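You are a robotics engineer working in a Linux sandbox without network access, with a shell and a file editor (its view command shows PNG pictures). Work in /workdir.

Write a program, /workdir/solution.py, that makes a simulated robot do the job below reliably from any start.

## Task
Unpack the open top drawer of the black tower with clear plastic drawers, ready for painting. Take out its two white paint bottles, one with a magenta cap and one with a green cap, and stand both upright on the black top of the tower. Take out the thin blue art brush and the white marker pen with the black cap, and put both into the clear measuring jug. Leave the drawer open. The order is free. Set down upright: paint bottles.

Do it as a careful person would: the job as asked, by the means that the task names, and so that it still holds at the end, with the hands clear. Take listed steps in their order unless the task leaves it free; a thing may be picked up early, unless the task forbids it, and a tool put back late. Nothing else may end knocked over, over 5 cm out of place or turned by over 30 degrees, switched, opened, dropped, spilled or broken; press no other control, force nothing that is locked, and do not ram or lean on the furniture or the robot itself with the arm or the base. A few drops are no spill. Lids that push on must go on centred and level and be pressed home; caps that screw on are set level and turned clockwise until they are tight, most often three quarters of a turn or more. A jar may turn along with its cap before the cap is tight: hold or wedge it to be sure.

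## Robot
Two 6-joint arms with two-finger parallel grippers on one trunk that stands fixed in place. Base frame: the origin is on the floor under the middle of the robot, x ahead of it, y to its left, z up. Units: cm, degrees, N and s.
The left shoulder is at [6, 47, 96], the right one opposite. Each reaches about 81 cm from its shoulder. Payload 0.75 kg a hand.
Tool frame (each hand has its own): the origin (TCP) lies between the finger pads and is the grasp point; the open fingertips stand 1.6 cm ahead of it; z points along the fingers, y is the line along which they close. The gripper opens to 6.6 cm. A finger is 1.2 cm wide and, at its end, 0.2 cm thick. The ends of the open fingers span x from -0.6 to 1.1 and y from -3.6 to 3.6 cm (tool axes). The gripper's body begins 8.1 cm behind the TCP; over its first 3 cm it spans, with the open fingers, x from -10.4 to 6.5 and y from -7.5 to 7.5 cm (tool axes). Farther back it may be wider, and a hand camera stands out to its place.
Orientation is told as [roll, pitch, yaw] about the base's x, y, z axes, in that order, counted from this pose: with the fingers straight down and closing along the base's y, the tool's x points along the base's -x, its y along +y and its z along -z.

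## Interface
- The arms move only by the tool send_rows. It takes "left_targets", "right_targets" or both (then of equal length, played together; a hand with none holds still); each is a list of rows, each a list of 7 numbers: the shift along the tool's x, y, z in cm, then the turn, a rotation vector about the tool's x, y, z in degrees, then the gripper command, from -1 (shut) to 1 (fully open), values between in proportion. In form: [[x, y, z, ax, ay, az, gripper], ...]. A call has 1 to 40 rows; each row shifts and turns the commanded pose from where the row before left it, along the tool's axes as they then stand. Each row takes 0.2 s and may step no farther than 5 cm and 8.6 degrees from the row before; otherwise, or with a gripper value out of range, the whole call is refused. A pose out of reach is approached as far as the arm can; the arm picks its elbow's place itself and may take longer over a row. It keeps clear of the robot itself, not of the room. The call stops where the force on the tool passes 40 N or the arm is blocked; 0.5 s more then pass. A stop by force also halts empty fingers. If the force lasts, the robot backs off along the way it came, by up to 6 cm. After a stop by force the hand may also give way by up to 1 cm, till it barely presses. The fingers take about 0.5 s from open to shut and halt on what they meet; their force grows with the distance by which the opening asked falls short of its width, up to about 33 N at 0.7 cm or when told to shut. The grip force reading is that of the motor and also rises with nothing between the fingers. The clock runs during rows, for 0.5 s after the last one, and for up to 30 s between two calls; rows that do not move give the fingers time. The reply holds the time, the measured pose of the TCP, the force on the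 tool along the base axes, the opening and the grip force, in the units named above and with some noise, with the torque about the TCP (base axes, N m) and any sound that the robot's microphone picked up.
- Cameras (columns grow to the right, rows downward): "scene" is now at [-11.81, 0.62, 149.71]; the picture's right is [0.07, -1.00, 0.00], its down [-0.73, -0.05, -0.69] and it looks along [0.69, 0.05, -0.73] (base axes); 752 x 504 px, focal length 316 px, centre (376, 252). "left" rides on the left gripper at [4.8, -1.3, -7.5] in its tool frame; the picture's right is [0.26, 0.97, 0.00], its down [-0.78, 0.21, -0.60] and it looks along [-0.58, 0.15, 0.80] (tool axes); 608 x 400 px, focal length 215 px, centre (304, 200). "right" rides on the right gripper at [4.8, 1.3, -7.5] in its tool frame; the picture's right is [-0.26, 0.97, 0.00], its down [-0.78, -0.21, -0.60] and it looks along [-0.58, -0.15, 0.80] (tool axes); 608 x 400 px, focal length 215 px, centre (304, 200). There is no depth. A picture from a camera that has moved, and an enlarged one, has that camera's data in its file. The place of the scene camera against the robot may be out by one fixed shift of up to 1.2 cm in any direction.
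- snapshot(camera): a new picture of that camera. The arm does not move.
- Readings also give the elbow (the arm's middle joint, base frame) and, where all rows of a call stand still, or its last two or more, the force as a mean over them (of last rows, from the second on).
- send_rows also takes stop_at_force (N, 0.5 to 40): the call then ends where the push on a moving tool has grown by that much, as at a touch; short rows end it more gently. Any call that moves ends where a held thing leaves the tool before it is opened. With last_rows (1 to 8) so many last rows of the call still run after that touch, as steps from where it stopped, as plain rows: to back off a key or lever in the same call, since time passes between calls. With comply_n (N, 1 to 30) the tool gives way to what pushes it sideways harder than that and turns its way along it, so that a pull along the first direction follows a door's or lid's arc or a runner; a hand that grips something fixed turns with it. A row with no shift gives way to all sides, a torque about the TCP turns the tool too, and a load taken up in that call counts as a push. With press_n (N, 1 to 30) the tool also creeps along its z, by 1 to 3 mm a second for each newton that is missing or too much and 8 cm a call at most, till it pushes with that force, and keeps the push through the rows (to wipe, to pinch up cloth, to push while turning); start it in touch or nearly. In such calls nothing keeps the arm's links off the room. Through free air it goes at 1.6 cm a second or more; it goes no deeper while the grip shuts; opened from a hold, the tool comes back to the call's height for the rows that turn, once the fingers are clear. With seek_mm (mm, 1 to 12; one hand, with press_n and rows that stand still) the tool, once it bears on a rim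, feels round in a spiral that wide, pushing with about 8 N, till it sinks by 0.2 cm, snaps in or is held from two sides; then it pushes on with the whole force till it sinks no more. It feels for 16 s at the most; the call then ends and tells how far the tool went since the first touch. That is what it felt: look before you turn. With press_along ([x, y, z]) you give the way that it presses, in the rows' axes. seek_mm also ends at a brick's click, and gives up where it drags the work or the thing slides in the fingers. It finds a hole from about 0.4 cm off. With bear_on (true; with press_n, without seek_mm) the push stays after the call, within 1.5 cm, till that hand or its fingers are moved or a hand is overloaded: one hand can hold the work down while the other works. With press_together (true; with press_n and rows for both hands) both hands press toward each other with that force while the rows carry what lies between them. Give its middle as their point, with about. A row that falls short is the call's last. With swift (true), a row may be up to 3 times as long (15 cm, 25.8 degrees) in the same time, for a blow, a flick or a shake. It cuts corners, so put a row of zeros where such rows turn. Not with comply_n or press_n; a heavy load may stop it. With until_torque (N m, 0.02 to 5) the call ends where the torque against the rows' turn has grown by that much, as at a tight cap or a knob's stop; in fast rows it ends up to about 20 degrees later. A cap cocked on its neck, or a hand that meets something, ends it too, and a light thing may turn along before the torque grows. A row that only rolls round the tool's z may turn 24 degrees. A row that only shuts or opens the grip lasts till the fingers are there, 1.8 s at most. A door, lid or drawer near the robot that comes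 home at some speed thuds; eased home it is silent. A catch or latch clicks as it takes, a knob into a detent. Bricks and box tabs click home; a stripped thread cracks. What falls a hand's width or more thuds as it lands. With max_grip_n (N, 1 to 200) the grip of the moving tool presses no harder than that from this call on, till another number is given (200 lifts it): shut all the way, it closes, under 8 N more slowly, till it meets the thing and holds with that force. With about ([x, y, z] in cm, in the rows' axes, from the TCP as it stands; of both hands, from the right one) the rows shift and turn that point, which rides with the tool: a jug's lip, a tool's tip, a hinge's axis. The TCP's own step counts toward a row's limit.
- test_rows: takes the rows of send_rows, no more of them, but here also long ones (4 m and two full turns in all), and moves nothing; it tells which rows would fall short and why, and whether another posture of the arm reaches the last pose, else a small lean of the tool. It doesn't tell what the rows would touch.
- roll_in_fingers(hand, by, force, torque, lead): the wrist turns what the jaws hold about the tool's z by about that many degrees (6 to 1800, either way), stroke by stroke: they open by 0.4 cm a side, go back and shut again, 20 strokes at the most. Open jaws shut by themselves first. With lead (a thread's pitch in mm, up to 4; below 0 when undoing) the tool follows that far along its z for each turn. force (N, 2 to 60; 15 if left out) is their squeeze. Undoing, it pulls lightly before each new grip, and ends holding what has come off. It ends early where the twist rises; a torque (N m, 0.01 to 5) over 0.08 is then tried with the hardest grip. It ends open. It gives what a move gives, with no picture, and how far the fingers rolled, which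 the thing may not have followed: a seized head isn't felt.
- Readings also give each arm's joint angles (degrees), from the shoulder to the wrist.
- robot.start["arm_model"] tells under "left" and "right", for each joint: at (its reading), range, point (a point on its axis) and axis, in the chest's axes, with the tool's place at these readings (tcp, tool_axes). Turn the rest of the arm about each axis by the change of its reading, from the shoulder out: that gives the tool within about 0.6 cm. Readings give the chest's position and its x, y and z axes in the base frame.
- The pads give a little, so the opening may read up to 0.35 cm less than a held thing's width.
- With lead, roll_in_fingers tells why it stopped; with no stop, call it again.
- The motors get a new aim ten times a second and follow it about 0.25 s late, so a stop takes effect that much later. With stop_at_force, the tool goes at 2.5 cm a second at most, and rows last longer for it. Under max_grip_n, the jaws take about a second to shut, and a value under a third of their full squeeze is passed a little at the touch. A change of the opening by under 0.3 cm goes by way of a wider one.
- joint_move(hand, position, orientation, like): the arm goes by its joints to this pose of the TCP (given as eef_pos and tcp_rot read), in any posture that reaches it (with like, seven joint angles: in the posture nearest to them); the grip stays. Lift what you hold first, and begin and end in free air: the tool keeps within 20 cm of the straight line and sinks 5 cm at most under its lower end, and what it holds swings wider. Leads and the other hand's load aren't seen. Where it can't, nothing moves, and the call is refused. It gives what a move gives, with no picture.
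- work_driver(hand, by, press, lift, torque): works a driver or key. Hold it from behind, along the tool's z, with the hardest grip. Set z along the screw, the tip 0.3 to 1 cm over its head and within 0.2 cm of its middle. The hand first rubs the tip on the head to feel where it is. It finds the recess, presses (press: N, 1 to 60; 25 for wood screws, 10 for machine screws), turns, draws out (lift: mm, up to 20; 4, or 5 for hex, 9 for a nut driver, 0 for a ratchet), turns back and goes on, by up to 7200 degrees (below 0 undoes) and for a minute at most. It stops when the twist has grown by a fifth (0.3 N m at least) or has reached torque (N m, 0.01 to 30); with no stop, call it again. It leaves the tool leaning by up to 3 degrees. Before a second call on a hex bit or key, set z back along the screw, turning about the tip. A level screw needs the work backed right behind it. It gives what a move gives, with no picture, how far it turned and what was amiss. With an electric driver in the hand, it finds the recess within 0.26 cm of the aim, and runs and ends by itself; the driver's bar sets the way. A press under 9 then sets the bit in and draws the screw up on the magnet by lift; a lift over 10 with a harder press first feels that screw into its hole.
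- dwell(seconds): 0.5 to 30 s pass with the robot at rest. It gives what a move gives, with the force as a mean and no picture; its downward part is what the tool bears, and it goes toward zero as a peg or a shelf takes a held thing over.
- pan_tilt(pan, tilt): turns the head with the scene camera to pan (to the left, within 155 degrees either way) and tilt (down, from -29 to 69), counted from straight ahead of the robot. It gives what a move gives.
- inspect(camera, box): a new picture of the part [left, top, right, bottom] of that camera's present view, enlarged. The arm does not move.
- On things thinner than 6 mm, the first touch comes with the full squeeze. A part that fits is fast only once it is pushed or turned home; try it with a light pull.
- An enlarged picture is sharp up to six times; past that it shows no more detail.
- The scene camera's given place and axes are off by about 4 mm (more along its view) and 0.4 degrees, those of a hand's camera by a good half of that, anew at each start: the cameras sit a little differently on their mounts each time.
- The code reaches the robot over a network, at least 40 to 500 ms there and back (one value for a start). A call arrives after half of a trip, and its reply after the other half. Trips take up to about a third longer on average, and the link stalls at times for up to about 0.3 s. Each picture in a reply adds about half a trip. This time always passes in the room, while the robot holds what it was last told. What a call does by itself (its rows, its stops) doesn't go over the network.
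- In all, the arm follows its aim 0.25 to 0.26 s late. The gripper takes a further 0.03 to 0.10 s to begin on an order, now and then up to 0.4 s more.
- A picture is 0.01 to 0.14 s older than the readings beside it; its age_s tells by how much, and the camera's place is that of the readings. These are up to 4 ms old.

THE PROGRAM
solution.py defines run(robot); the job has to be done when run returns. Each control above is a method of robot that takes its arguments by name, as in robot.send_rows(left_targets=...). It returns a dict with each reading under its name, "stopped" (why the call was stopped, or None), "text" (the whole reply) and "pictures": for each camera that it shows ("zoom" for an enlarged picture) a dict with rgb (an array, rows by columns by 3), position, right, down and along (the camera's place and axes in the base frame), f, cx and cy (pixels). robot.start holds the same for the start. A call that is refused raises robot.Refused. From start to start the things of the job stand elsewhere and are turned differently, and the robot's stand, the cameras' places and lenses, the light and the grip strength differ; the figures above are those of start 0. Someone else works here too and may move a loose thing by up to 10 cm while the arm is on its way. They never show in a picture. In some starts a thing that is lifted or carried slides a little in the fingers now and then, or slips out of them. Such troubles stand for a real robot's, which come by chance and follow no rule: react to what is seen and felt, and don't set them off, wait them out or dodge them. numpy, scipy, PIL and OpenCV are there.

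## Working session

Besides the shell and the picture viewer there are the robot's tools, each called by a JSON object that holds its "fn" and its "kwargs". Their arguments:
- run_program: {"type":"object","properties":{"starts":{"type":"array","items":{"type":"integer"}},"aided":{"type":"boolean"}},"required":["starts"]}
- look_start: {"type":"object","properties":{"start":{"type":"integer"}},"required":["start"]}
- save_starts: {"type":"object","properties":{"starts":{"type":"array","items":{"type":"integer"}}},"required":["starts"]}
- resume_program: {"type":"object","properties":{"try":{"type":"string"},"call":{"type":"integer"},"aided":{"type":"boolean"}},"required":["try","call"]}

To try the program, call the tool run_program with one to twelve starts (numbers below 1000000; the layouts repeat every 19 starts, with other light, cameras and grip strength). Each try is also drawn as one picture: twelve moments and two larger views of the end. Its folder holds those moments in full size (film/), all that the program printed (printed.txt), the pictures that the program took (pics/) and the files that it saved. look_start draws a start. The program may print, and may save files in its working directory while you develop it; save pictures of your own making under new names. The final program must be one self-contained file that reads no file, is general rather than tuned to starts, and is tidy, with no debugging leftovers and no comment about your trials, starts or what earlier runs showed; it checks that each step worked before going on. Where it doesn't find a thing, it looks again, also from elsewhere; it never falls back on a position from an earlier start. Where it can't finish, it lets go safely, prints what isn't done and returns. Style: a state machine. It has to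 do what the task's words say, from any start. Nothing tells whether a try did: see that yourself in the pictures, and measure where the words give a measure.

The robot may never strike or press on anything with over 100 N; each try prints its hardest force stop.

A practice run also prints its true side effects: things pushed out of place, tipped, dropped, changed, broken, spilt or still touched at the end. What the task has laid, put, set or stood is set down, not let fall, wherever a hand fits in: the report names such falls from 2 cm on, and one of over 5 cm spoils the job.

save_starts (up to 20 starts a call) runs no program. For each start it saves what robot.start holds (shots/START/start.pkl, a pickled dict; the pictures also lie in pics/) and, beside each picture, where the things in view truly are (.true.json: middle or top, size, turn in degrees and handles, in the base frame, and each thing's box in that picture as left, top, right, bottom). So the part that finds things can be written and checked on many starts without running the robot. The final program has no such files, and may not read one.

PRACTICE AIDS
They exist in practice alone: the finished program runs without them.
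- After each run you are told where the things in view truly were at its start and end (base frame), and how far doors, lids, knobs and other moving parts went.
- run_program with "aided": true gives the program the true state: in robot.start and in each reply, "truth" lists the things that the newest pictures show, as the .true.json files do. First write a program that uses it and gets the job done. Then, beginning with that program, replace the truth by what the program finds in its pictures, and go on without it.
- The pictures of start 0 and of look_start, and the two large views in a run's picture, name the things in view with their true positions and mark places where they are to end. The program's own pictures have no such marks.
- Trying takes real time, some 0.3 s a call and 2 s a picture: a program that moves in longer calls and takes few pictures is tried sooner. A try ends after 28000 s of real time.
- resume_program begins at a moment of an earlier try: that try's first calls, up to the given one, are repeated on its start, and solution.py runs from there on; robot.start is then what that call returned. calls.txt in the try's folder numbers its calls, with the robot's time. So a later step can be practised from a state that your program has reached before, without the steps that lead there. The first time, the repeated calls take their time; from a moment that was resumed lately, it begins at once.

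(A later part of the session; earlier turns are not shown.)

View /workdir/v/sc0.png

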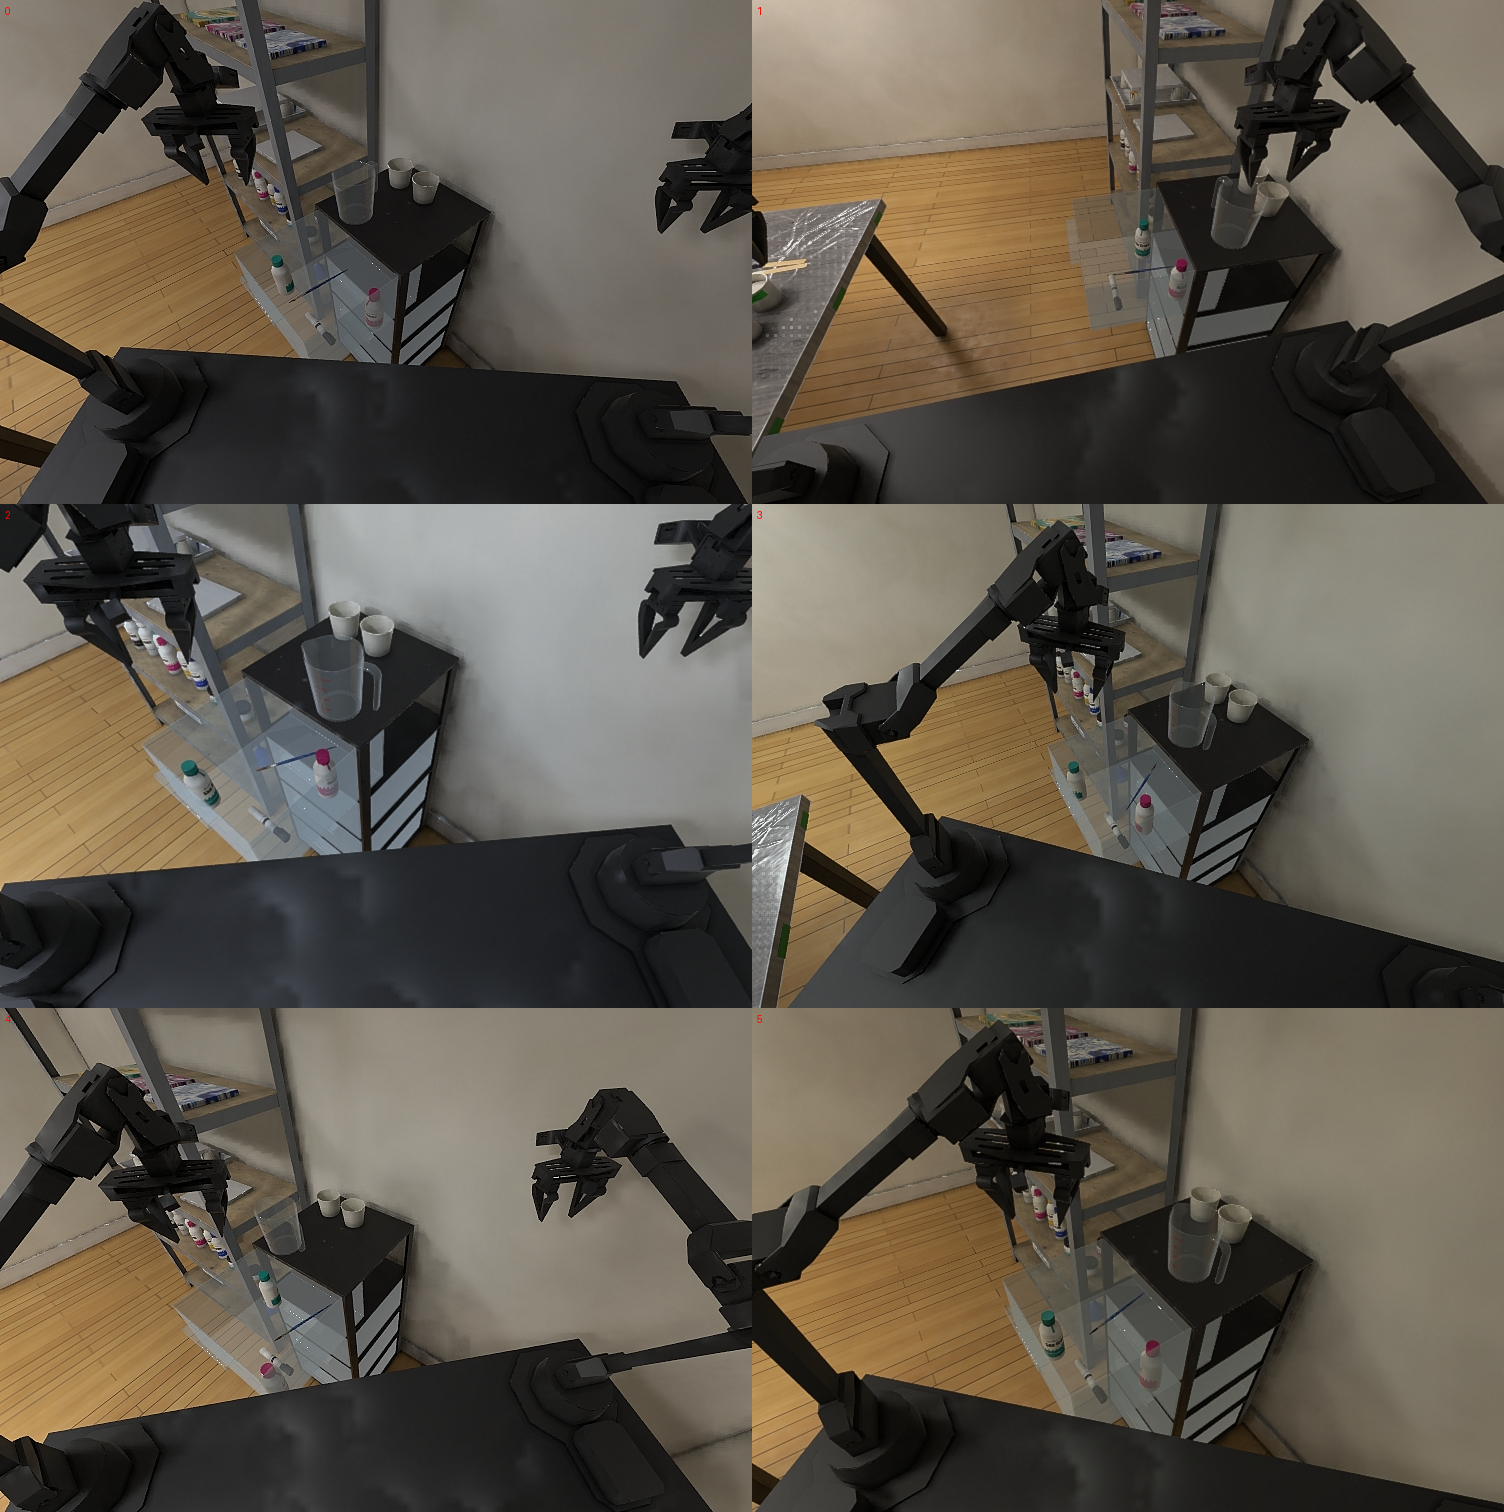

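View /workdir/v/sc6.png

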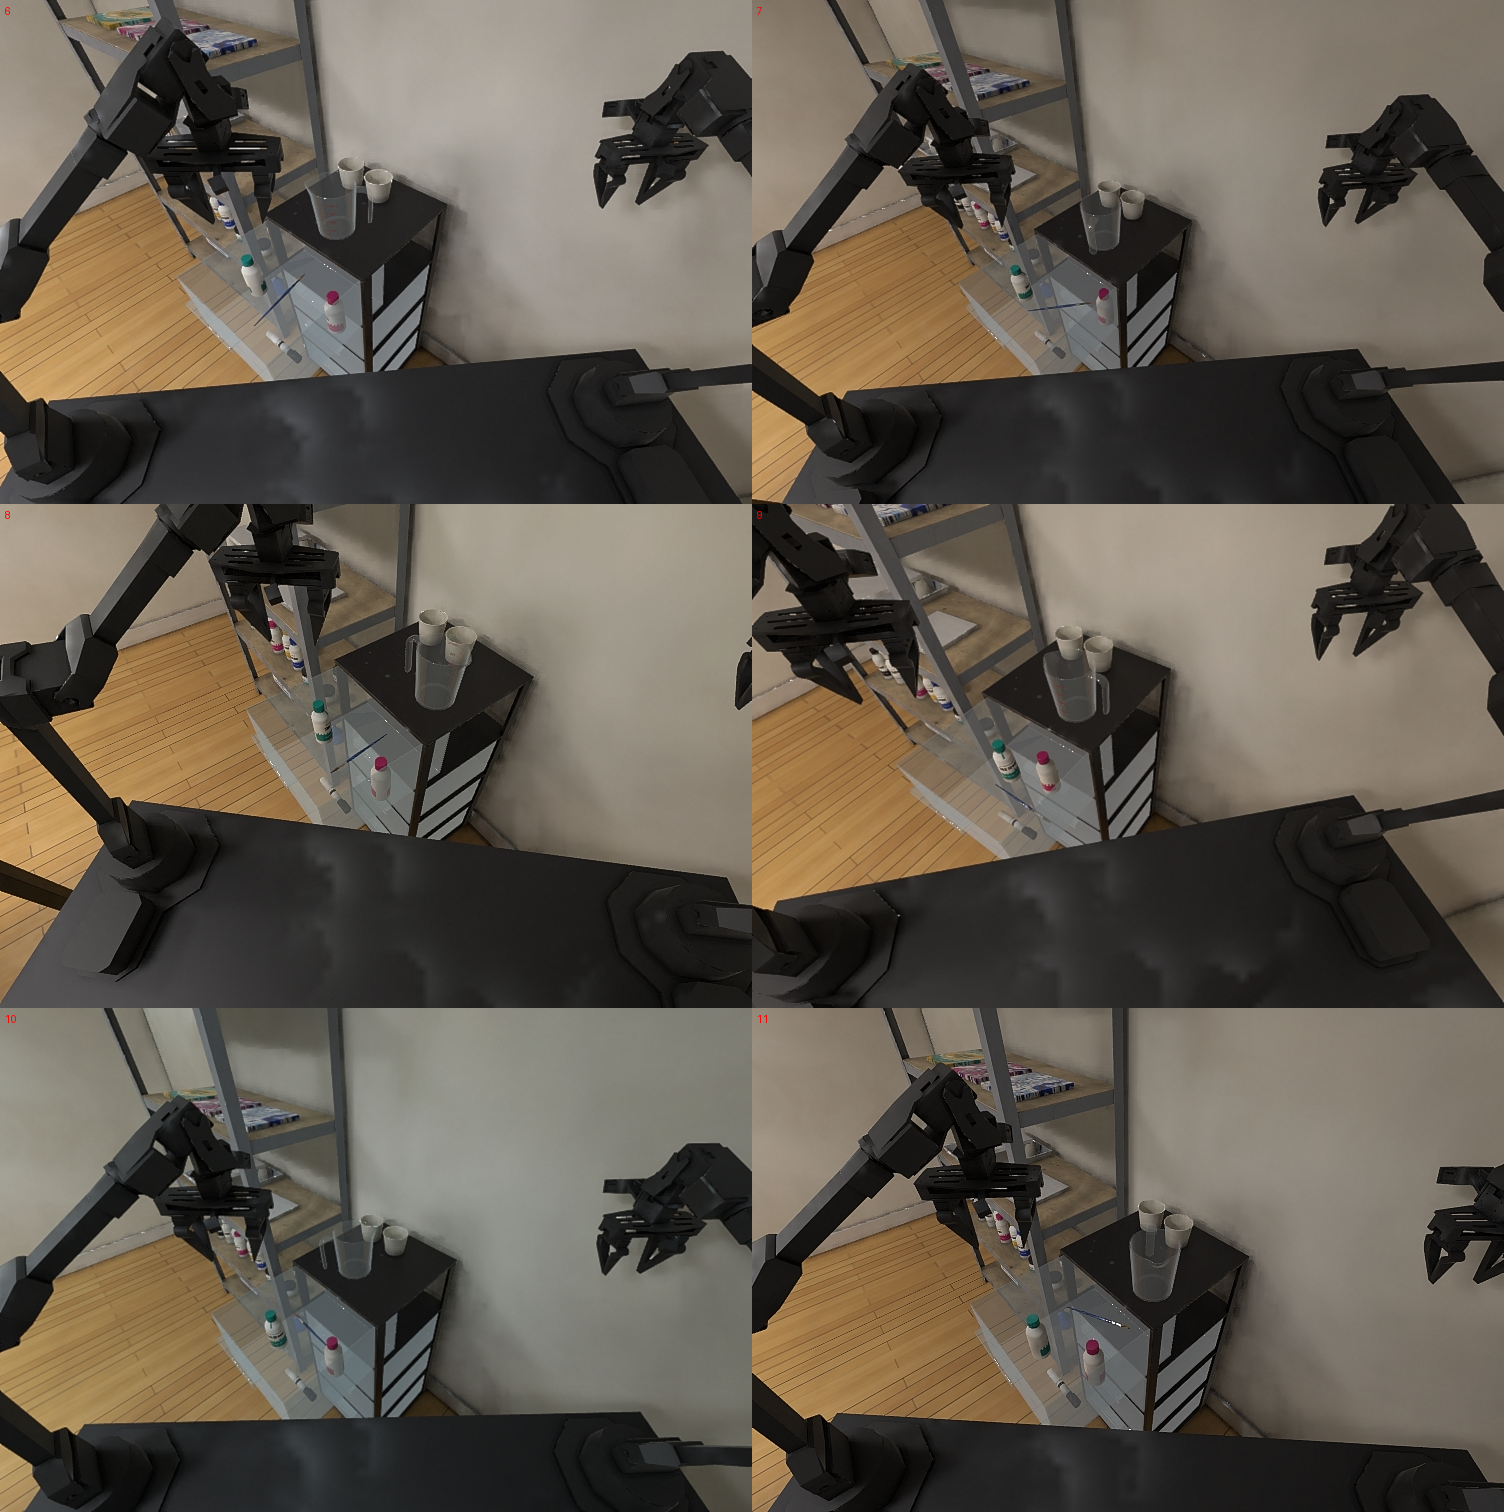

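View /workdir/v/sc12.png

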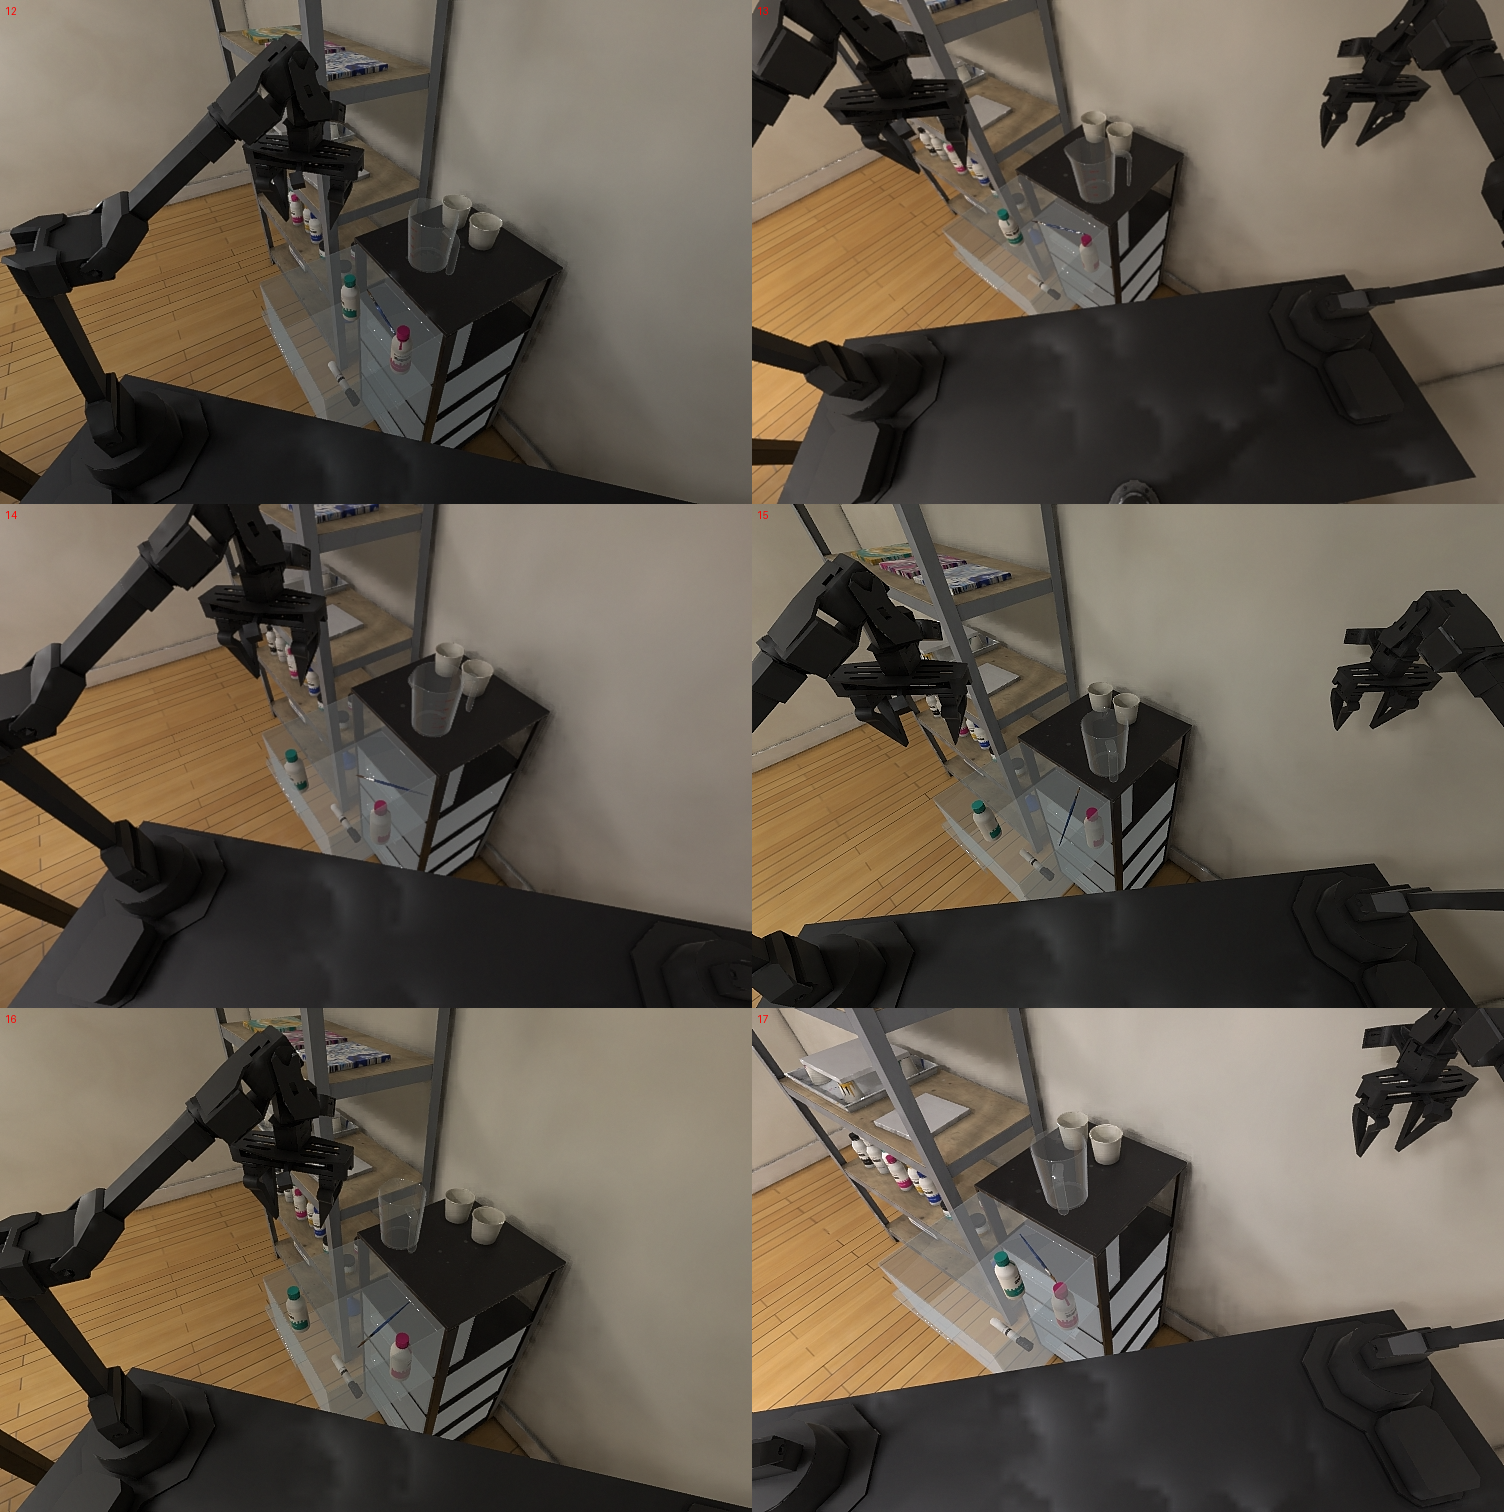

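```bash
cd /workdir; cat > tools_sum.py <<'E'
import json,pickle,numpy as np
for s in range(19):
    L=json.load(open(f'shots/{s}/pics/000_scene.true.json'))['things']
    for c in ['left','right']:
        for t in json.load(open(f'shots/{s}/pics/000_{c}.true.json'))['things']:
            if not any(t['name']==x['name'] and t.get('centre')==x.get('centre') for x in L): L.append(t)
    o,a=(np.array([55,-48.3]),90) if s==1 else (np.array([66,-2.3]),135)
    U=np.array([np.cos(np.radians(a)),np.sin(np.radians(a))]);V=np.array([-U[1],U[0]])
    out=[]
    for t in sorted(L,key=lambda t:t['name']):
        if 'centre' in t:
            p=np.array(t['centre'][:2])-o
            out.append('%s(%.1f,%.1f,%d)'%(t['name'][:5],p@U,p@V,(t['yaw']-a+180)%360-180))
    print(s,' '.join(out))
E
python3 tools_sum.py
cat > solution.py <<'E'
import os, sys, time, pickle
import numpy as np
def run(robot):
    print(os.getcwd(), os.listdir('.'), sys.version)
    print([a for a in dir(robot) if not a.startswith('__')])
    t=time.time()
    r=robot.inspect(camera='scene', box=[220,140,500,380]); print(r['text'], {k:(v['rgb'].shape,v['f'],v['cx'],v['cy']) for k,v in r['pictures'].items()}, time.time()-t)
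    r=robot.inspect(camera='scene', box=[230,230,355,314]); print(r['text'], {k:(v['rgb'].shape,v['f'],v['cx'],v['cy']) for k,v in r['pictures'].items()}, time.time()-t)
    r=robot.inspect(camera='scene', box=[320,150,445,234])
    r=robot.inspect(camera='left', box=[130,0,380,200]); print(r['text'], {k:(v['rgb'].shape,v['f'],v['cx'],v['cy']) for k,v in r['pictures'].items()}, time.time()-t)
    r=robot.send_rows(left_targets=[[0,0,1,0,0,0,1]]*3); print(r['text'], r.keys(), list(r['pictures']), time.time()-t)
    r=robot.send_rows(left_targets=[[0,0,0,0,0,0,1]]*3); print(r['text'], list(r['pictures']), time.time()-t)
    r=robot.test_rows(left_targets=[[0,0,30,0,0,0,1],[-50,0,0,0,0,0,1]]); print(r['text'], r.keys(), time.time()-t)
    r=robot.pan_tilt(pan=10,tilt=45); print(r['text'], list(r['pictures']), time.time()-t)
    r=robot.dwell(seconds=0.5); print(r['text'], list(r['pictures']), time.time()-t)
    r=robot.snapshot(camera='left'); print(r['text'], list(r['pictures']), time.time()-t)
    r=robot.joint_move(hand='left',position=[35,25,110],orientation=[0,0,-45]); print(r['text'], list(r['pictures']), time.time()-t)
    r=robot.snapshot(camera='left'); print(r.get('truth'))
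E
```

```text
0 art b(29.3,-6.9,-2) lid(38.3,-12.7,-55) magen(24.7,15.2,100) marke(38.3,6.0,0) measu(11.2,-7.3,-168) sea g(38.3,-12.7,-55)
1 art b(28.5,-0.5,0) lid(19.6,10.8,-157) magen(19.6,10.8,-157) marke(38.3,5.9,0) measu(6.5,7.9,-81) sea g(26.0,-8.0,153)
2 art b(20.2,-3.2,-27) lid(43.3,-9.9,-133) magen(22.1,10.5,-164) marke(38.3,6.0,0) measu(12.8,9.3,104) sea g(43.3,-9.9,-133)
3 art b(22.3,-4.3,-148) lid(30.4,9.9,-8) magen(30.4,9.9,-8) marke(38.3,6.0,0) measu(11.1,1.8,86) sea g(42.5,-11.4,41)
4 art b(23.3,3.1,-13) lid(43.9,14.5,-114) magen(43.9,14.5,-114) marke(38.3,6.0,0) measu(13.9,-8.1,84) sea g(23.3,-11.5,-78)
5 art b(20.6,-8.1,13) lid(41.8,-5.7,-172) lid(26.2,14.6,35) magen(26.2,14.6,35) marke(38.3,6.0,0) measu(8.7,6.3,90) sea g(41.8,-5.7,-172)
6 art b(28.3,-6.9,-172) lid(24.3,13.2,40) magen(24.3,13.2,40) marke(38.3,6.0,0) measu(9.1,2.7,124) sea g(30.6,-14.8,-37)
7 art b(26.8,-1.9,138) magen(20.2,13.6,-12) marke(38.3,6.0,0) measu(9.5,3.6,26) sea g(31.6,-15.2,-116)
8 art b(24.2,-1.4,6) lid(27.7,13.4,-32) magen(27.7,13.4,-32) marke(38.3,6.0,0) measu(7.3,7.7,-80) sea g(29.6,-12.9,-125)
9 art b(32.6,2.3,89) magen(23.6,5.8,21) marke(38.3,6.0,0) measu(9.8,8.8,95) sea g(27.3,-6.9,160)
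10 art b(24.3,-6.2,-91) lid(28.0,10.3,-14) magen(28.0,10.3,-14) marke(38.3,6.0,0) measu(9.1,-2.2,-27) sea g(34.6,-10.4,144)
11 art b(17.0,-6.4,114) lid(30.0,9.6,-46) lid(36.7,-7.0,-61) magen(30.0,9.6,-46) marke(38.3,6.0,0) measu(9.4,8.8,-129) sea g(36.7,-7.0,-61)
12 art b(17.8,-6.5,-97) lid(23.3,10.0,155) magen(23.3,10.0,155) marke(38.3,6.0,0) measu(8.2,0.3,82) sea g(25.4,-11.8,40)
13 art b(18.0,-6.8,-69) magen(23.3,13.2,-61) marke(38.3,6.0,0) measu(10.7,9.3,125) sea g(31.3,-14.6,168)
14 art b(20.4,3.0,-53) lid(32.5,15.0,-84) magen(32.5,15.0,-84) marke(38.3,6.0,0) measu(8.6,5.8,157) sea g(42.9,-11.7,71)
15 art b(20.2,1.3,-150) magen(22.3,14.4,-91) marke(38.3,6.0,0) measu(11.7,11.2,52) sea g(40.1,-11.7,-67)
16 art b(20.9,-2.2,16) lid(26.2,12.7,-125) magen(26.2,12.7,-125) marke(38.3,6.0,0) measu(11.3,-9.3,73) sea g(41.5,-14.2,68)
17 art b(17.0,-5.4,71) magen(27.5,15.2,-168) marke(38.3,6.0,0) measu(10.2,3.3,39) sea g(28.8,-1.9,-124)
18 art b(23.4,12.5,-8) lid(27.4,5.9,-72) magen(27.4,5.9,-72) marke(38.3,6.0,0) measu(11.8,9.8,165) sea g(26.0,-9.5,165)
```

{"fn": "run_program", "kwargs": {"starts": [0], "aided": true}}

```text
start 0: the program ran to its end; ended at 8 s after 12 calls; force stops 0; side effects: none; picture: runs/002_start0/film.png
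truly, at the start (base frame, cm): magenta paint bottle middle [37.8, 4.4, 73.9], turned -125.0 degrees; plastic drawer tower top top [66.0, -2.3, 88.0], turned -135.0 degrees; sea green paint bottle middle [47.9, 33.7, 73.9], turned 80.0 degrees; art brush middle [50.1, 23.3, 67.0], turned 133.0 degrees; measuring jug middle [63.2, 10.8, 95.2], turned -33.0 degrees; marker pen middle [34.7, 20.5, 67.5], turned 135.0 degrees; lid middle [47.9, 33.7, 80.8], turned 80.0 degrees
truly, at the end (base frame, cm): magenta paint bottle middle [37.8, 4.4, 73.9], turned -125.0 degrees; plastic drawer tower top top [66.0, -2.3, 88.0], turned -135.0 degrees; sea green paint bottle middle [47.9, 33.7, 73.9], turned 80.0 degrees; art brush middle [50.1, 23.3, 67.0], turned 133.0 degrees; measuring jug middle [63.2, 10.8, 95.2], turned -33.0 degrees; marker pen middle [34.7, 20.5, 67.5], turned 135.0 degrees; lid middle [47.9, 33.7, 80.8], turned 80.0 degrees; lid middle [37.8, 4.4, 80.8], turned -125.0 degrees; tower's top drawer middle [45.6, 18.0, 72.9], slid to 28.0 (shut 0.0, open 30.4); marker cap middle [31.2, 16.8, 67.5], turned 135.0 degrees
truly, parts that move: tower's top drawer slides from 0 (shut) to 304 (open) mm: 280 at the start, 280 to 280 on the way, 280 at the end
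_mean force: [-0.72, 0.3, -1.24]
right_ft_torque: [-0.07, -0.15, 0.0]
right_grip_width: 6.58
right_grasp_force: 0.0
right_joint angles: [0.0, -19.2, 0.0, 90.7, 0.1, 108.9, 0.1]
right_elbow: [1.53, -47.06, 126.5]
chest position: [-0.01, 0.01, 96.0]
chest axes: [[1.0, 0.0, 0.0], [0.0, 1.0, 0.0], [0.0, 0.0, 1.0]]
head pan, tilt: [10.0, 45.0] [] 17.81752109527588
taken ['left'] 19.303348779678345
time_s: 7.9
left_eef_pos: [34.98, 25.07, 109.95]
left_tcp_rot: [0.0, 0.2, -44.6]
left_force: [0.0, -1.1, 5.2]
left_ft_torque: [0.27, 0.18, 0.02]
left_grip_width: 6.63
left_grasp_force: 0.1
left_joint angles: [37.2, 1.4, 0.0, 80.8, -0.1, 98.1, -7.5]
left_elbow: [11.22, 43.0, 125.88]
right_eef_pos: [30.07, -46.98, 115.83]
right_tcp_rot: [0.1, 0.4, -0.1]
right_force: [-0.8, 0.6, 0.2]
right_ft_torque: [-0.02, -0.15, 0.0]
right_grip_width: 6.58
right_grasp_force: 0.1
right_joint angles: [0.0, -19.2, 0.0, 90.7, 0.1, 108.9, 0.1]
right_elbow: [1.53, -47.06, 126.5]
chest position: [-0.01, 0.01, 96.0]
chest axes: [[1.0, 0.0, 0.0], [0.0, 1.0, 0.0], [0.0, 0.0, 1.0]]
head pan, tilt: [10.0, 45.0] [] 21.287949800491333
[{'name': 'magenta paint bottle', 'centre': [37.8, 4.4, 73.9], 'size': [5.2, 5.2, 14.8], 'yaw': -125.0, 'tilt': 0, 'foot_top_z': [66.5, 81.3]}, {'name': 'plastic drawer tower top', 'top': [66.0, -2.3, 88.0], 'size': [37.8, 37.8], 'yaw': -135.0}, {'name': 'sea green paint bottle', 'centre': [47.9, 33.7, 73.9], 'size': [5.2, 5.2, 14.8], 'yaw': 80.0, 'tilt': 0, 'foot_top_z': [66.5, 81.3]}, {'name': 'art brush', 'centre': [50.1, 23.3, 67.0], 'size': [22.5, 0.9, 1.0], 'yaw': 133.0, 'tilt': 0, 'foot_top_z': [66.5, 67.5]}, {'name': 'measuring jug', 'centre': [63.2, 10.8, 95.2], 'size': [17.3, 12.0, 14.5], 'yaw': -33.0, 'tilt': 0, 'foot_top_z': [88.0, 102.5], 'handles': [[69.9, 6.4, 96.0]]},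 {'name': 'marker pen', 'centre': [34.7, 20.5, 67.5], 'size': [1.8, 1.8, 11.9], 'yaw': 135.0, 'tilt': 90, 'foot_top_z': [66.5, 68.4]}, {'name': 'lid', 'centre': [47.9, 33.7, 80.8], 'size': [3.1, 3.1, 1.8], 'yaw': 80.0, 'tilt': 0, 'foot_top_z': [79.9, 81.7]}, {'name': 'lid', 'centre': [37.8, 4.4, 80.8], 'size': [3.1, 3.1, 1.8], 'yaw': -125.0, 'tilt': 0, 'foot_top_z': [79.9, 81.7]}, {'name': "tower's top drawer", 'centre': [45.6, 18.0, 72.9], 'handles': [[30.8, 32.9, 84.5]], 'moves': 'slides', 'axis': [-0.71, 0.71, 0.0], 'now': 28.0, 'shut_open': [0.0, 30.4]}, {'name': 'marker cap', 'centre': [31.2, 16.8, 67.5], 'size': [2.2, 1.8, 4.0], 'yaw': 135.0, 'tilt': 90, 'foot_top_z': [66.5, 68.4]}]
```

```bash
cd /workdir; ls -R runs | head -80; cat runs/002_start0/calls.txt; grep -v '^right_\|^chest' runs/002_start0/printed.txt | cut -c1-600 | head -120
```

```text
runs:
002_start0

runs/002_start0:
calls.txt
film
film.png
pics
printed.txt
solution.py

runs/002_start0/film:
00_0s.png
01_0s.png
02_0s.png
03_5s.png
04_5s.png
05_5s.png
06_5s.png
07_5s.png
08_5s.png
09_8s.png
10_8s.png
11_8s.png

runs/002_start0/pics:
000_left.json
000_left.png
000_right.json
000_right.png
000_scene.json
000_scene.png
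001_zoom.json
001_zoom.png
002_zoom.json
002_zoom.png
003_zoom.json
003_zoom.png
004_zoom.json
004_zoom.png
011_left.json
011_left.png
013_left.json
013_left.png
1 0.1 s inspect
2 0.6 s inspect
3 0.8 s inspect
4 1.1 s inspect
5 2.4 s send_rows
6 3.7 s send_rows
7 3.8 s test_rows
8 5.1 s pan_tilt
9 6.2 s dwell
10 6.4 s snapshot
11 7.9 s joint_move
12 8.0 s snapshot
/workdir/runs/002_start0 ['.link', 'solution.py', 'printed.txt', 'pics'] 3.13.15 (main, Aug  5 2026, 12:25:43) [GCC 15.3.0]
['Refused', '_answer', '_n', 'start']
2.10 times; it has an f, cx and cy of its own {'zoom': ((504, 752, 3), 663.4, 409.6, 235.2)} 2.672137498855591
6.00 times; it has an f, cx and cy of its own {'zoom': ((504, 752, 3), 1895.3, 877.0, 132.0)} 6.47302770614624
2.00 times; it has an f, cx and cy of its own {'zoom': ((400, 608, 3), 429.2, 402.0, 400.0)} 10.354530334472656
time_s: 2.4
left_eef_pos: [31.12, 28.17, 117.82]
left_tcp_rot: [1.1, 1.2, 0.0]
left_force: [11.6, -8.2, 11.2]
left_ft_torque: [0.2, 0.28, 0.0]
left_grip_width: 6.63
left_grasp_force: 0.2
left_joint angles: [36.9, -3.2, 0.0, 70.7, -0.1, 114.2, 36.8]
left_elbow: [9.4, 44.36, 126.14]
left joints allow a turn about the tool's z of: [210.0, -130.0]
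head pan, tilt: [4.0, 46.6] dict_keys(['stopped', 'text', 'time_s', 'left_eef_pos', 'left_tcp_rot', 'left_force', 'left_ft_torque', 'left_grip_width', 'left_grasp_force', 'left_joint angles', 'left_elbow', 'right_eef_pos', 'right_tcp_rot', 'right_force', 'right_ft_torque', 'right_grip_width', 'right_grasp_force', 'right_joint angles', 'right_elbow', "left joints allow a turn about the tool's z of", 'chest position', 'chest axes', 'head pan, tilt', 'truth', 'pictures']) [] 11.953673362731934
time_s: 3.7
left_eef_pos: [31.14, 28.16, 117.75]
left_tcp_rot: [1.1, 1.2, 0.0]
left_force: [11.5, -8.6, 11.4]
left_mean force: [11.67, -8.41, 11.59]
left_ft_torque: [0.21, 0.3, 0.02]
left_grip_width: 6.63
left_grasp_force: 0.1
left_joint angles: [36.9, -3.3, 0.0, 70.8, -0.1, 114.1, 36.8]
left_elbow: [9.36, 44.46, 126.16]
left joints allow a turn about the tool's z of: [210.0, -130.0]
head pan, tilt: [4.0, 46.6] [] 13.50713300704956
left hand would fall short: row 2 (row 2: the arm is stretched; short by 18.6 cm and 0.0 degrees; no clear posture reaches the last pose from here) dict_keys(['stopped', 'text', 'left hand would fall short', 'truth', 'pictures']) 14.041932821273804
time_s: 5.1
left_eef_pos: [31.09, 28.2, 117.77]
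left_tcp_rot: [1.0, 1.2, 0.0]
left_force: [11.7, -9.0, 12.6]
left_ft_torque: [0.17, 0.28, 0.02]
left_grip_width: 6.63
left_grasp_force: 0.1
left_joint angles: [36.9, -3.4, 0.0, 70.9, -0.1, 114.1, 36.8]
left_elbow: [9.23, 44.4, 126.47]
head pan, tilt: [10.0, 45.0] [] 15.511189460754395
time_s: 6.2
left_eef_pos: [31.07, 28.21, 117.78]
left_tcp_rot: [1.0, 1.2, 0.0]
left_force: [10.1, -8.0, 10.4]
left_mean force: [11.28, -8.61, 11.01]
left_ft_torque: [0.18, 0.23, 0.01]
left_grip_width: 6.63
left_grasp_force: 0.1
left_joint angles: [36.9, -3.4, 0.0, 71.0, -0.1, 114.1, 36.8]
left_elbow: [9.23, 44.4, 126.47]
head pan, tilt: [10.0, 45.0] [] 17.81752109527588
taken ['left'] 19.303348779678345
time_s: 7.9
left_eef_pos: [34.98, 25.07, 109.95]
left_tcp_rot: [0.0, 0.2, -44.6]
left_force: [0.0, -1.1, 5.2]
left_ft_torque: [0.27, 0.18, 0.02]
left_grip_width: 6.63
left_grasp_force: 0.1
left_joint angles: [37.2, 1.4, 0.0, 80.8, -0.1, 98.1, -7.5]
left_elbow: [11.22, 43.0, 125.88]
head pan, tilt: [10.0, 45.0] [] 21.287949800491333
[{'name': 'magenta paint bottle', 'centre': [37.8, 4.4, 73.9], 'size': [5.2, 5.2, 14.8], 'yaw': -125.0, 'tilt': 0, 'foot_top_z': [66.5, 81.3]}, {'name': 'plastic drawer tower top', 'top': [66.0, -2.3, 88.0], 'size': [37.8, 37.8], 'yaw': -135.0}, {'name': 'sea green paint bottle', 'centre': [47.9, 33.7, 73.9], 'size': [5.2, 5.2, 14.8], 'yaw': 80.0, 'tilt': 0, 'foot_top_z': [66.5, 81.3]}, {'name': 'art brush', 'centre': [50.1, 23.3, 67.0], 'size': [22.5, 0.9, 1.0], 'yaw': 133.0, 'tilt': 0, 'foot_top_z': [66.5, 67.5]}, {'name': 'measuring jug', 'centre': [63.2, 10.8, 95.2], 'size': [17.3, 12.0, 1
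```

View /workdir/runs/002_start0/film.png

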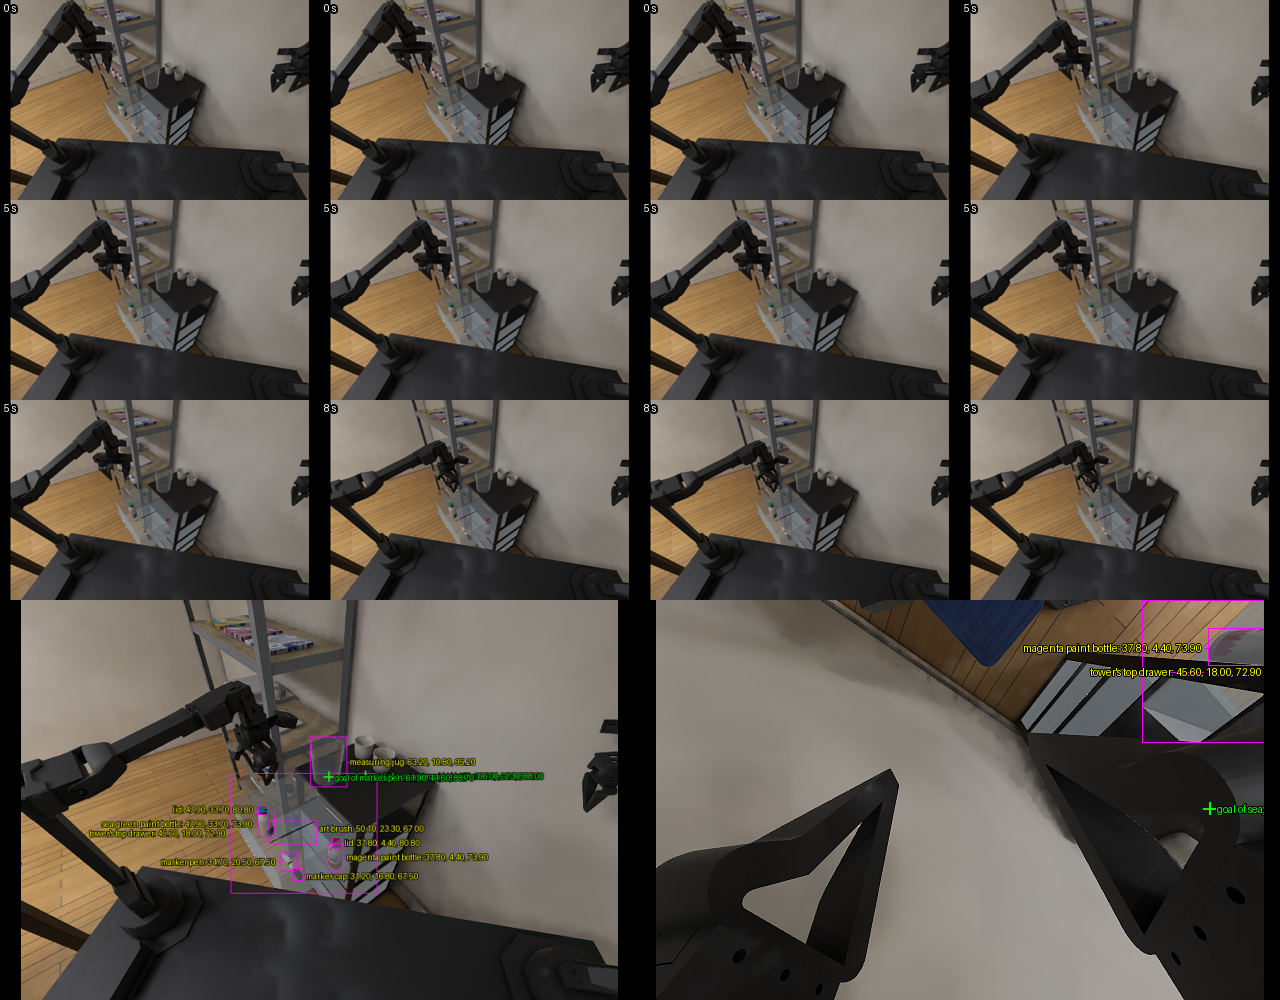

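View /workdir/runs/002_start0/pics/001_zoom.png

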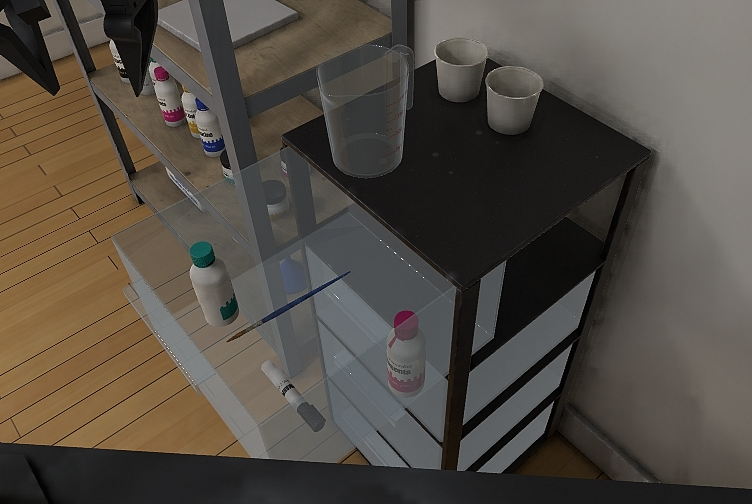

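View /workdir/runs/002_start0/pics/002_zoom.png

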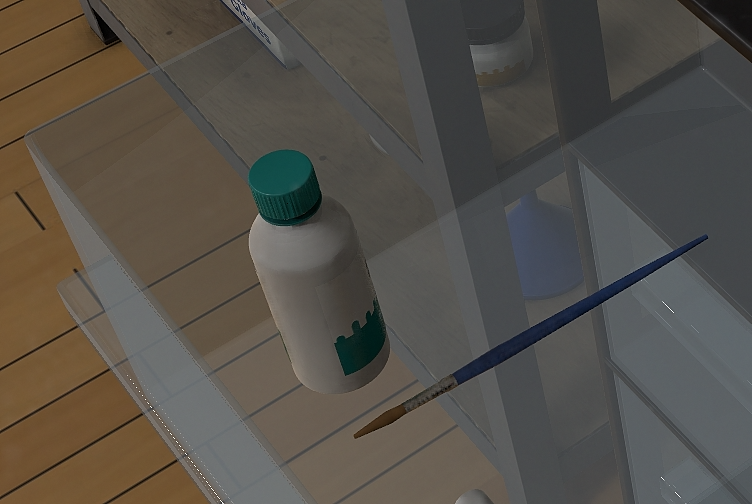

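View /workdir/runs/002_start0/pics/003_zoom.png

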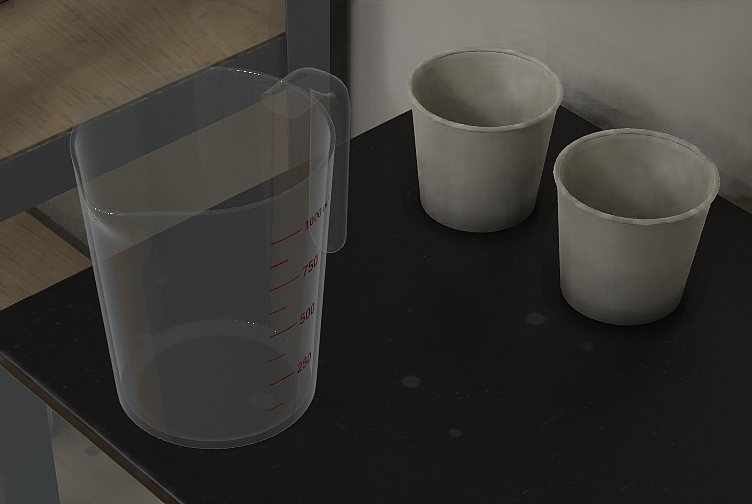

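View /workdir/runs/002_start0/pics/013_left.png

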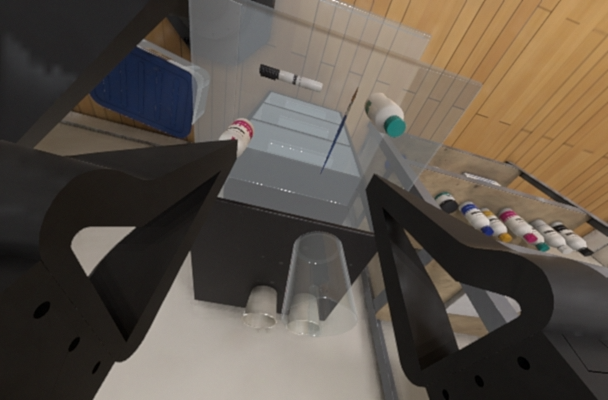

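```bash
mkdir -p /workdir/dev && cd /workdir/dev && cat > lib.py <<'E'
import json, pickle, numpy as np, cv2
from scipy.spatial.transform import Rotation as Rot
from PIL import Image
R0=np.diag([-1.,1,-1])
def rpy2R(r): return Rot.from_euler('xyz',r,degrees=True).as_matrix()@R0
def R2rpy(R): return Rot.from_matrix(R@R0).as_euler('xyz',degrees=True)
def loadpic(p):
    d=json.load(open(p[:-4]+'.json')); d['rgb']=np.array(Image.open(p).convert('RGB')); return d
class Cam:
    def __init__(s,d):
        s.p=np.array(d['position'],float); M=np.array([d['right'],d['down'],d['along']],float).T
        u,_,vt=np.linalg.svd(M); s.R=u@vt; s.f=d['f']; s.c=np.array([d['cx'],d['cy']],float); s.rgb=d.get('rgb')
    def proj(s,P):
        q=(np.asarray(P,float)-s.p)@s.R
        return q[...,:2]/q[...,2:]*s.f+s.c
    def ray(s,px):
        px=np.asarray(px,float); d=np.concatenate([(px-s.c)/s.f,np.ones(px.shape[:-1]+(1,))],-1)@s.R.T
        return d/np.linalg.norm(d,axis=-1,keepdims=True)
    def atz(s,px,z):
        d=s.ray(px); return s.p+d*((z-s.p[2])/d[...,2])[...,None]
    def moved(s,x):
        import copy; c=copy.copy(s); c.p=s.p+x[:3]; c.R=Rot.from_rotvec(np.radians(x[3:6])).as_matrix()@s.R; return c
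def tower(start):
    o,a=(np.array([55,-48.3,0]),90) if start%19==1 else (np.array([66,-2.3,0]),135)
    R=Rot.from_euler('z',a,degrees=True).as_matrix()
    return o,R
def in_tower(cam,start):
    import copy; o,R=tower(start); c=copy.copy(cam); c.p=R.T@(cam.p-o); c.R=R.T@cam.R; return c
E
cd /workdir; cat > solution.py <<'E'
import sys, pickle
sys.path.insert(0,'/workdir/dev')
from lib import *
def run(robot):
    s=robot.start
    st=1 if s['right_eef_pos'][1]>-40 else 0
    o,Rt=tower(st)
    hand='right' if st else 'left'
    robot.joint_move(hand=hand,position=[25,-50,125] if st else [25,50,120],orientation=[0,0,0])
    def look(P,w):
        c=Cam(robot.snapshot(camera='scene')['pictures']['scene']) if not hasattr(look,'c') else look.c
        look.c=c
        px=c.proj(Rt@np.array(P)+o); h=w*504/752
        b=np.array([px[0]-w/2,px[1]-h/2,px[0]+w/2,px[1]+h/2])
        b[[0,2]]-=min(b[0],0)+max(b[2]-752,0); b[[1,3]]-=min(b[1],0)+max(b[3]-504,0)
        robot.inspect(camera='scene',box=[int(x) for x in b])
    robot.pan_tilt(pan=-20 if st else 10,tilt=45)
    look([15,0,80],330)
    look([35,-8,76],150)
    look([35,12,76],150)
    look([0,0,90],200)
    look([15,-30,100],330)
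E
```

```text
(no output)
```

{"fn": "run_program", "kwargs": {"starts": [0,1], "aided": true}}

```text
start 0: the program ran to its end; ended at 4 s after 8 calls; force stops 0; side effects: none; picture: runs/003_start0/film.png
truly, at the start (base frame, cm): magenta paint bottle middle [37.8, 4.4, 73.9], turned -125.0 degrees; plastic drawer tower top top [66.0, -2.3, 88.0], turned -135.0 degrees; sea green paint bottle middle [47.9, 33.7, 73.9], turned 80.0 degrees; art brush middle [50.1, 23.3, 67.0], turned 133.0 degrees; measuring jug middle [63.2, 10.8, 95.2], turned -33.0 degrees; marker pen middle [34.7, 20.5, 67.5], turned 135.0 degrees; lid middle [47.9, 33.7, 80.8], turned 80.0 degrees
truly, at the end (base frame, cm): magenta paint bottle middle [37.8, 4.4, 73.9], turned -125.0 degrees; plastic drawer tower top top [66.0, -2.3, 88.0], turned -135.0 degrees; sea green paint bottle middle [47.9, 33.7, 73.9], turned 80.0 degrees; art brush middle [50.1, 23.3, 67.0], turned 133.0 degrees; measuring jug middle [63.2, 10.8, 95.2], turned -33.0 degrees; marker pen middle [34.7, 20.5, 67.5], turned 135.0 degrees

start 1: the program crashed; ended at 0 s after 1 calls; force stops 0; side effects: none; picture: runs/003_start1/film.png
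truly, at the start (base frame, cm): magenta paint bottle middle [44.2, -28.7, 73.9], turned -67.0 degrees; plastic drawer tower top top [55.0, -48.3, 88.0], turned -180.0 degrees; sea green paint bottle middle [63.0, -22.3, 73.9], turned -117.0 degrees; art brush middle [55.5, -19.8, 67.0], turned 90.0 degrees; measuring jug middle [47.1, -41.8, 95.2], turned 9.0 degrees; marker pen middle [49.1, -10.0, 67.5], turned 90.0 degrees; lid middle [44.2, -28.7, 80.8], turned -67.0 degrees
truly, at the end (base frame, cm): magenta paint bottle middle [44.2, -28.7, 73.9], turned -67.0 degrees; plastic drawer tower top top [55.0, -48.3, 88.0], turned -180.0 degrees; sea green paint bottle middle [63.0, -22.3, 73.9], turned -117.0 degrees; art brush middle [55.5, -19.8, 67.0], turned 90.0 degrees; measuring jug middle [47.1, -41.8, 95.2], turned 9.0 degrees; marker pen middle [49.1, -10.0, 67.5], turned 90.0 degrees; lid middle [44.2, -28.7, 80.8], turned -67.0 degrees
Traceback (most recent call last):
  File "solution.py", line 9, in run
    robot.joint_move(hand=hand,position=[25,-50,125] if st else [25,50,120],orientation=[0,0,0])
    ~~~~~~~~~~~~~~~~^^^^^^^^^^^^^^^^^^^^^^^^^^^^^^^^^^^^^^^^^^^^^^^^^^^^^^^^^^^^^^^^^^^^^^^^^^^^
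Refused: it found no way there; nothing moved
```

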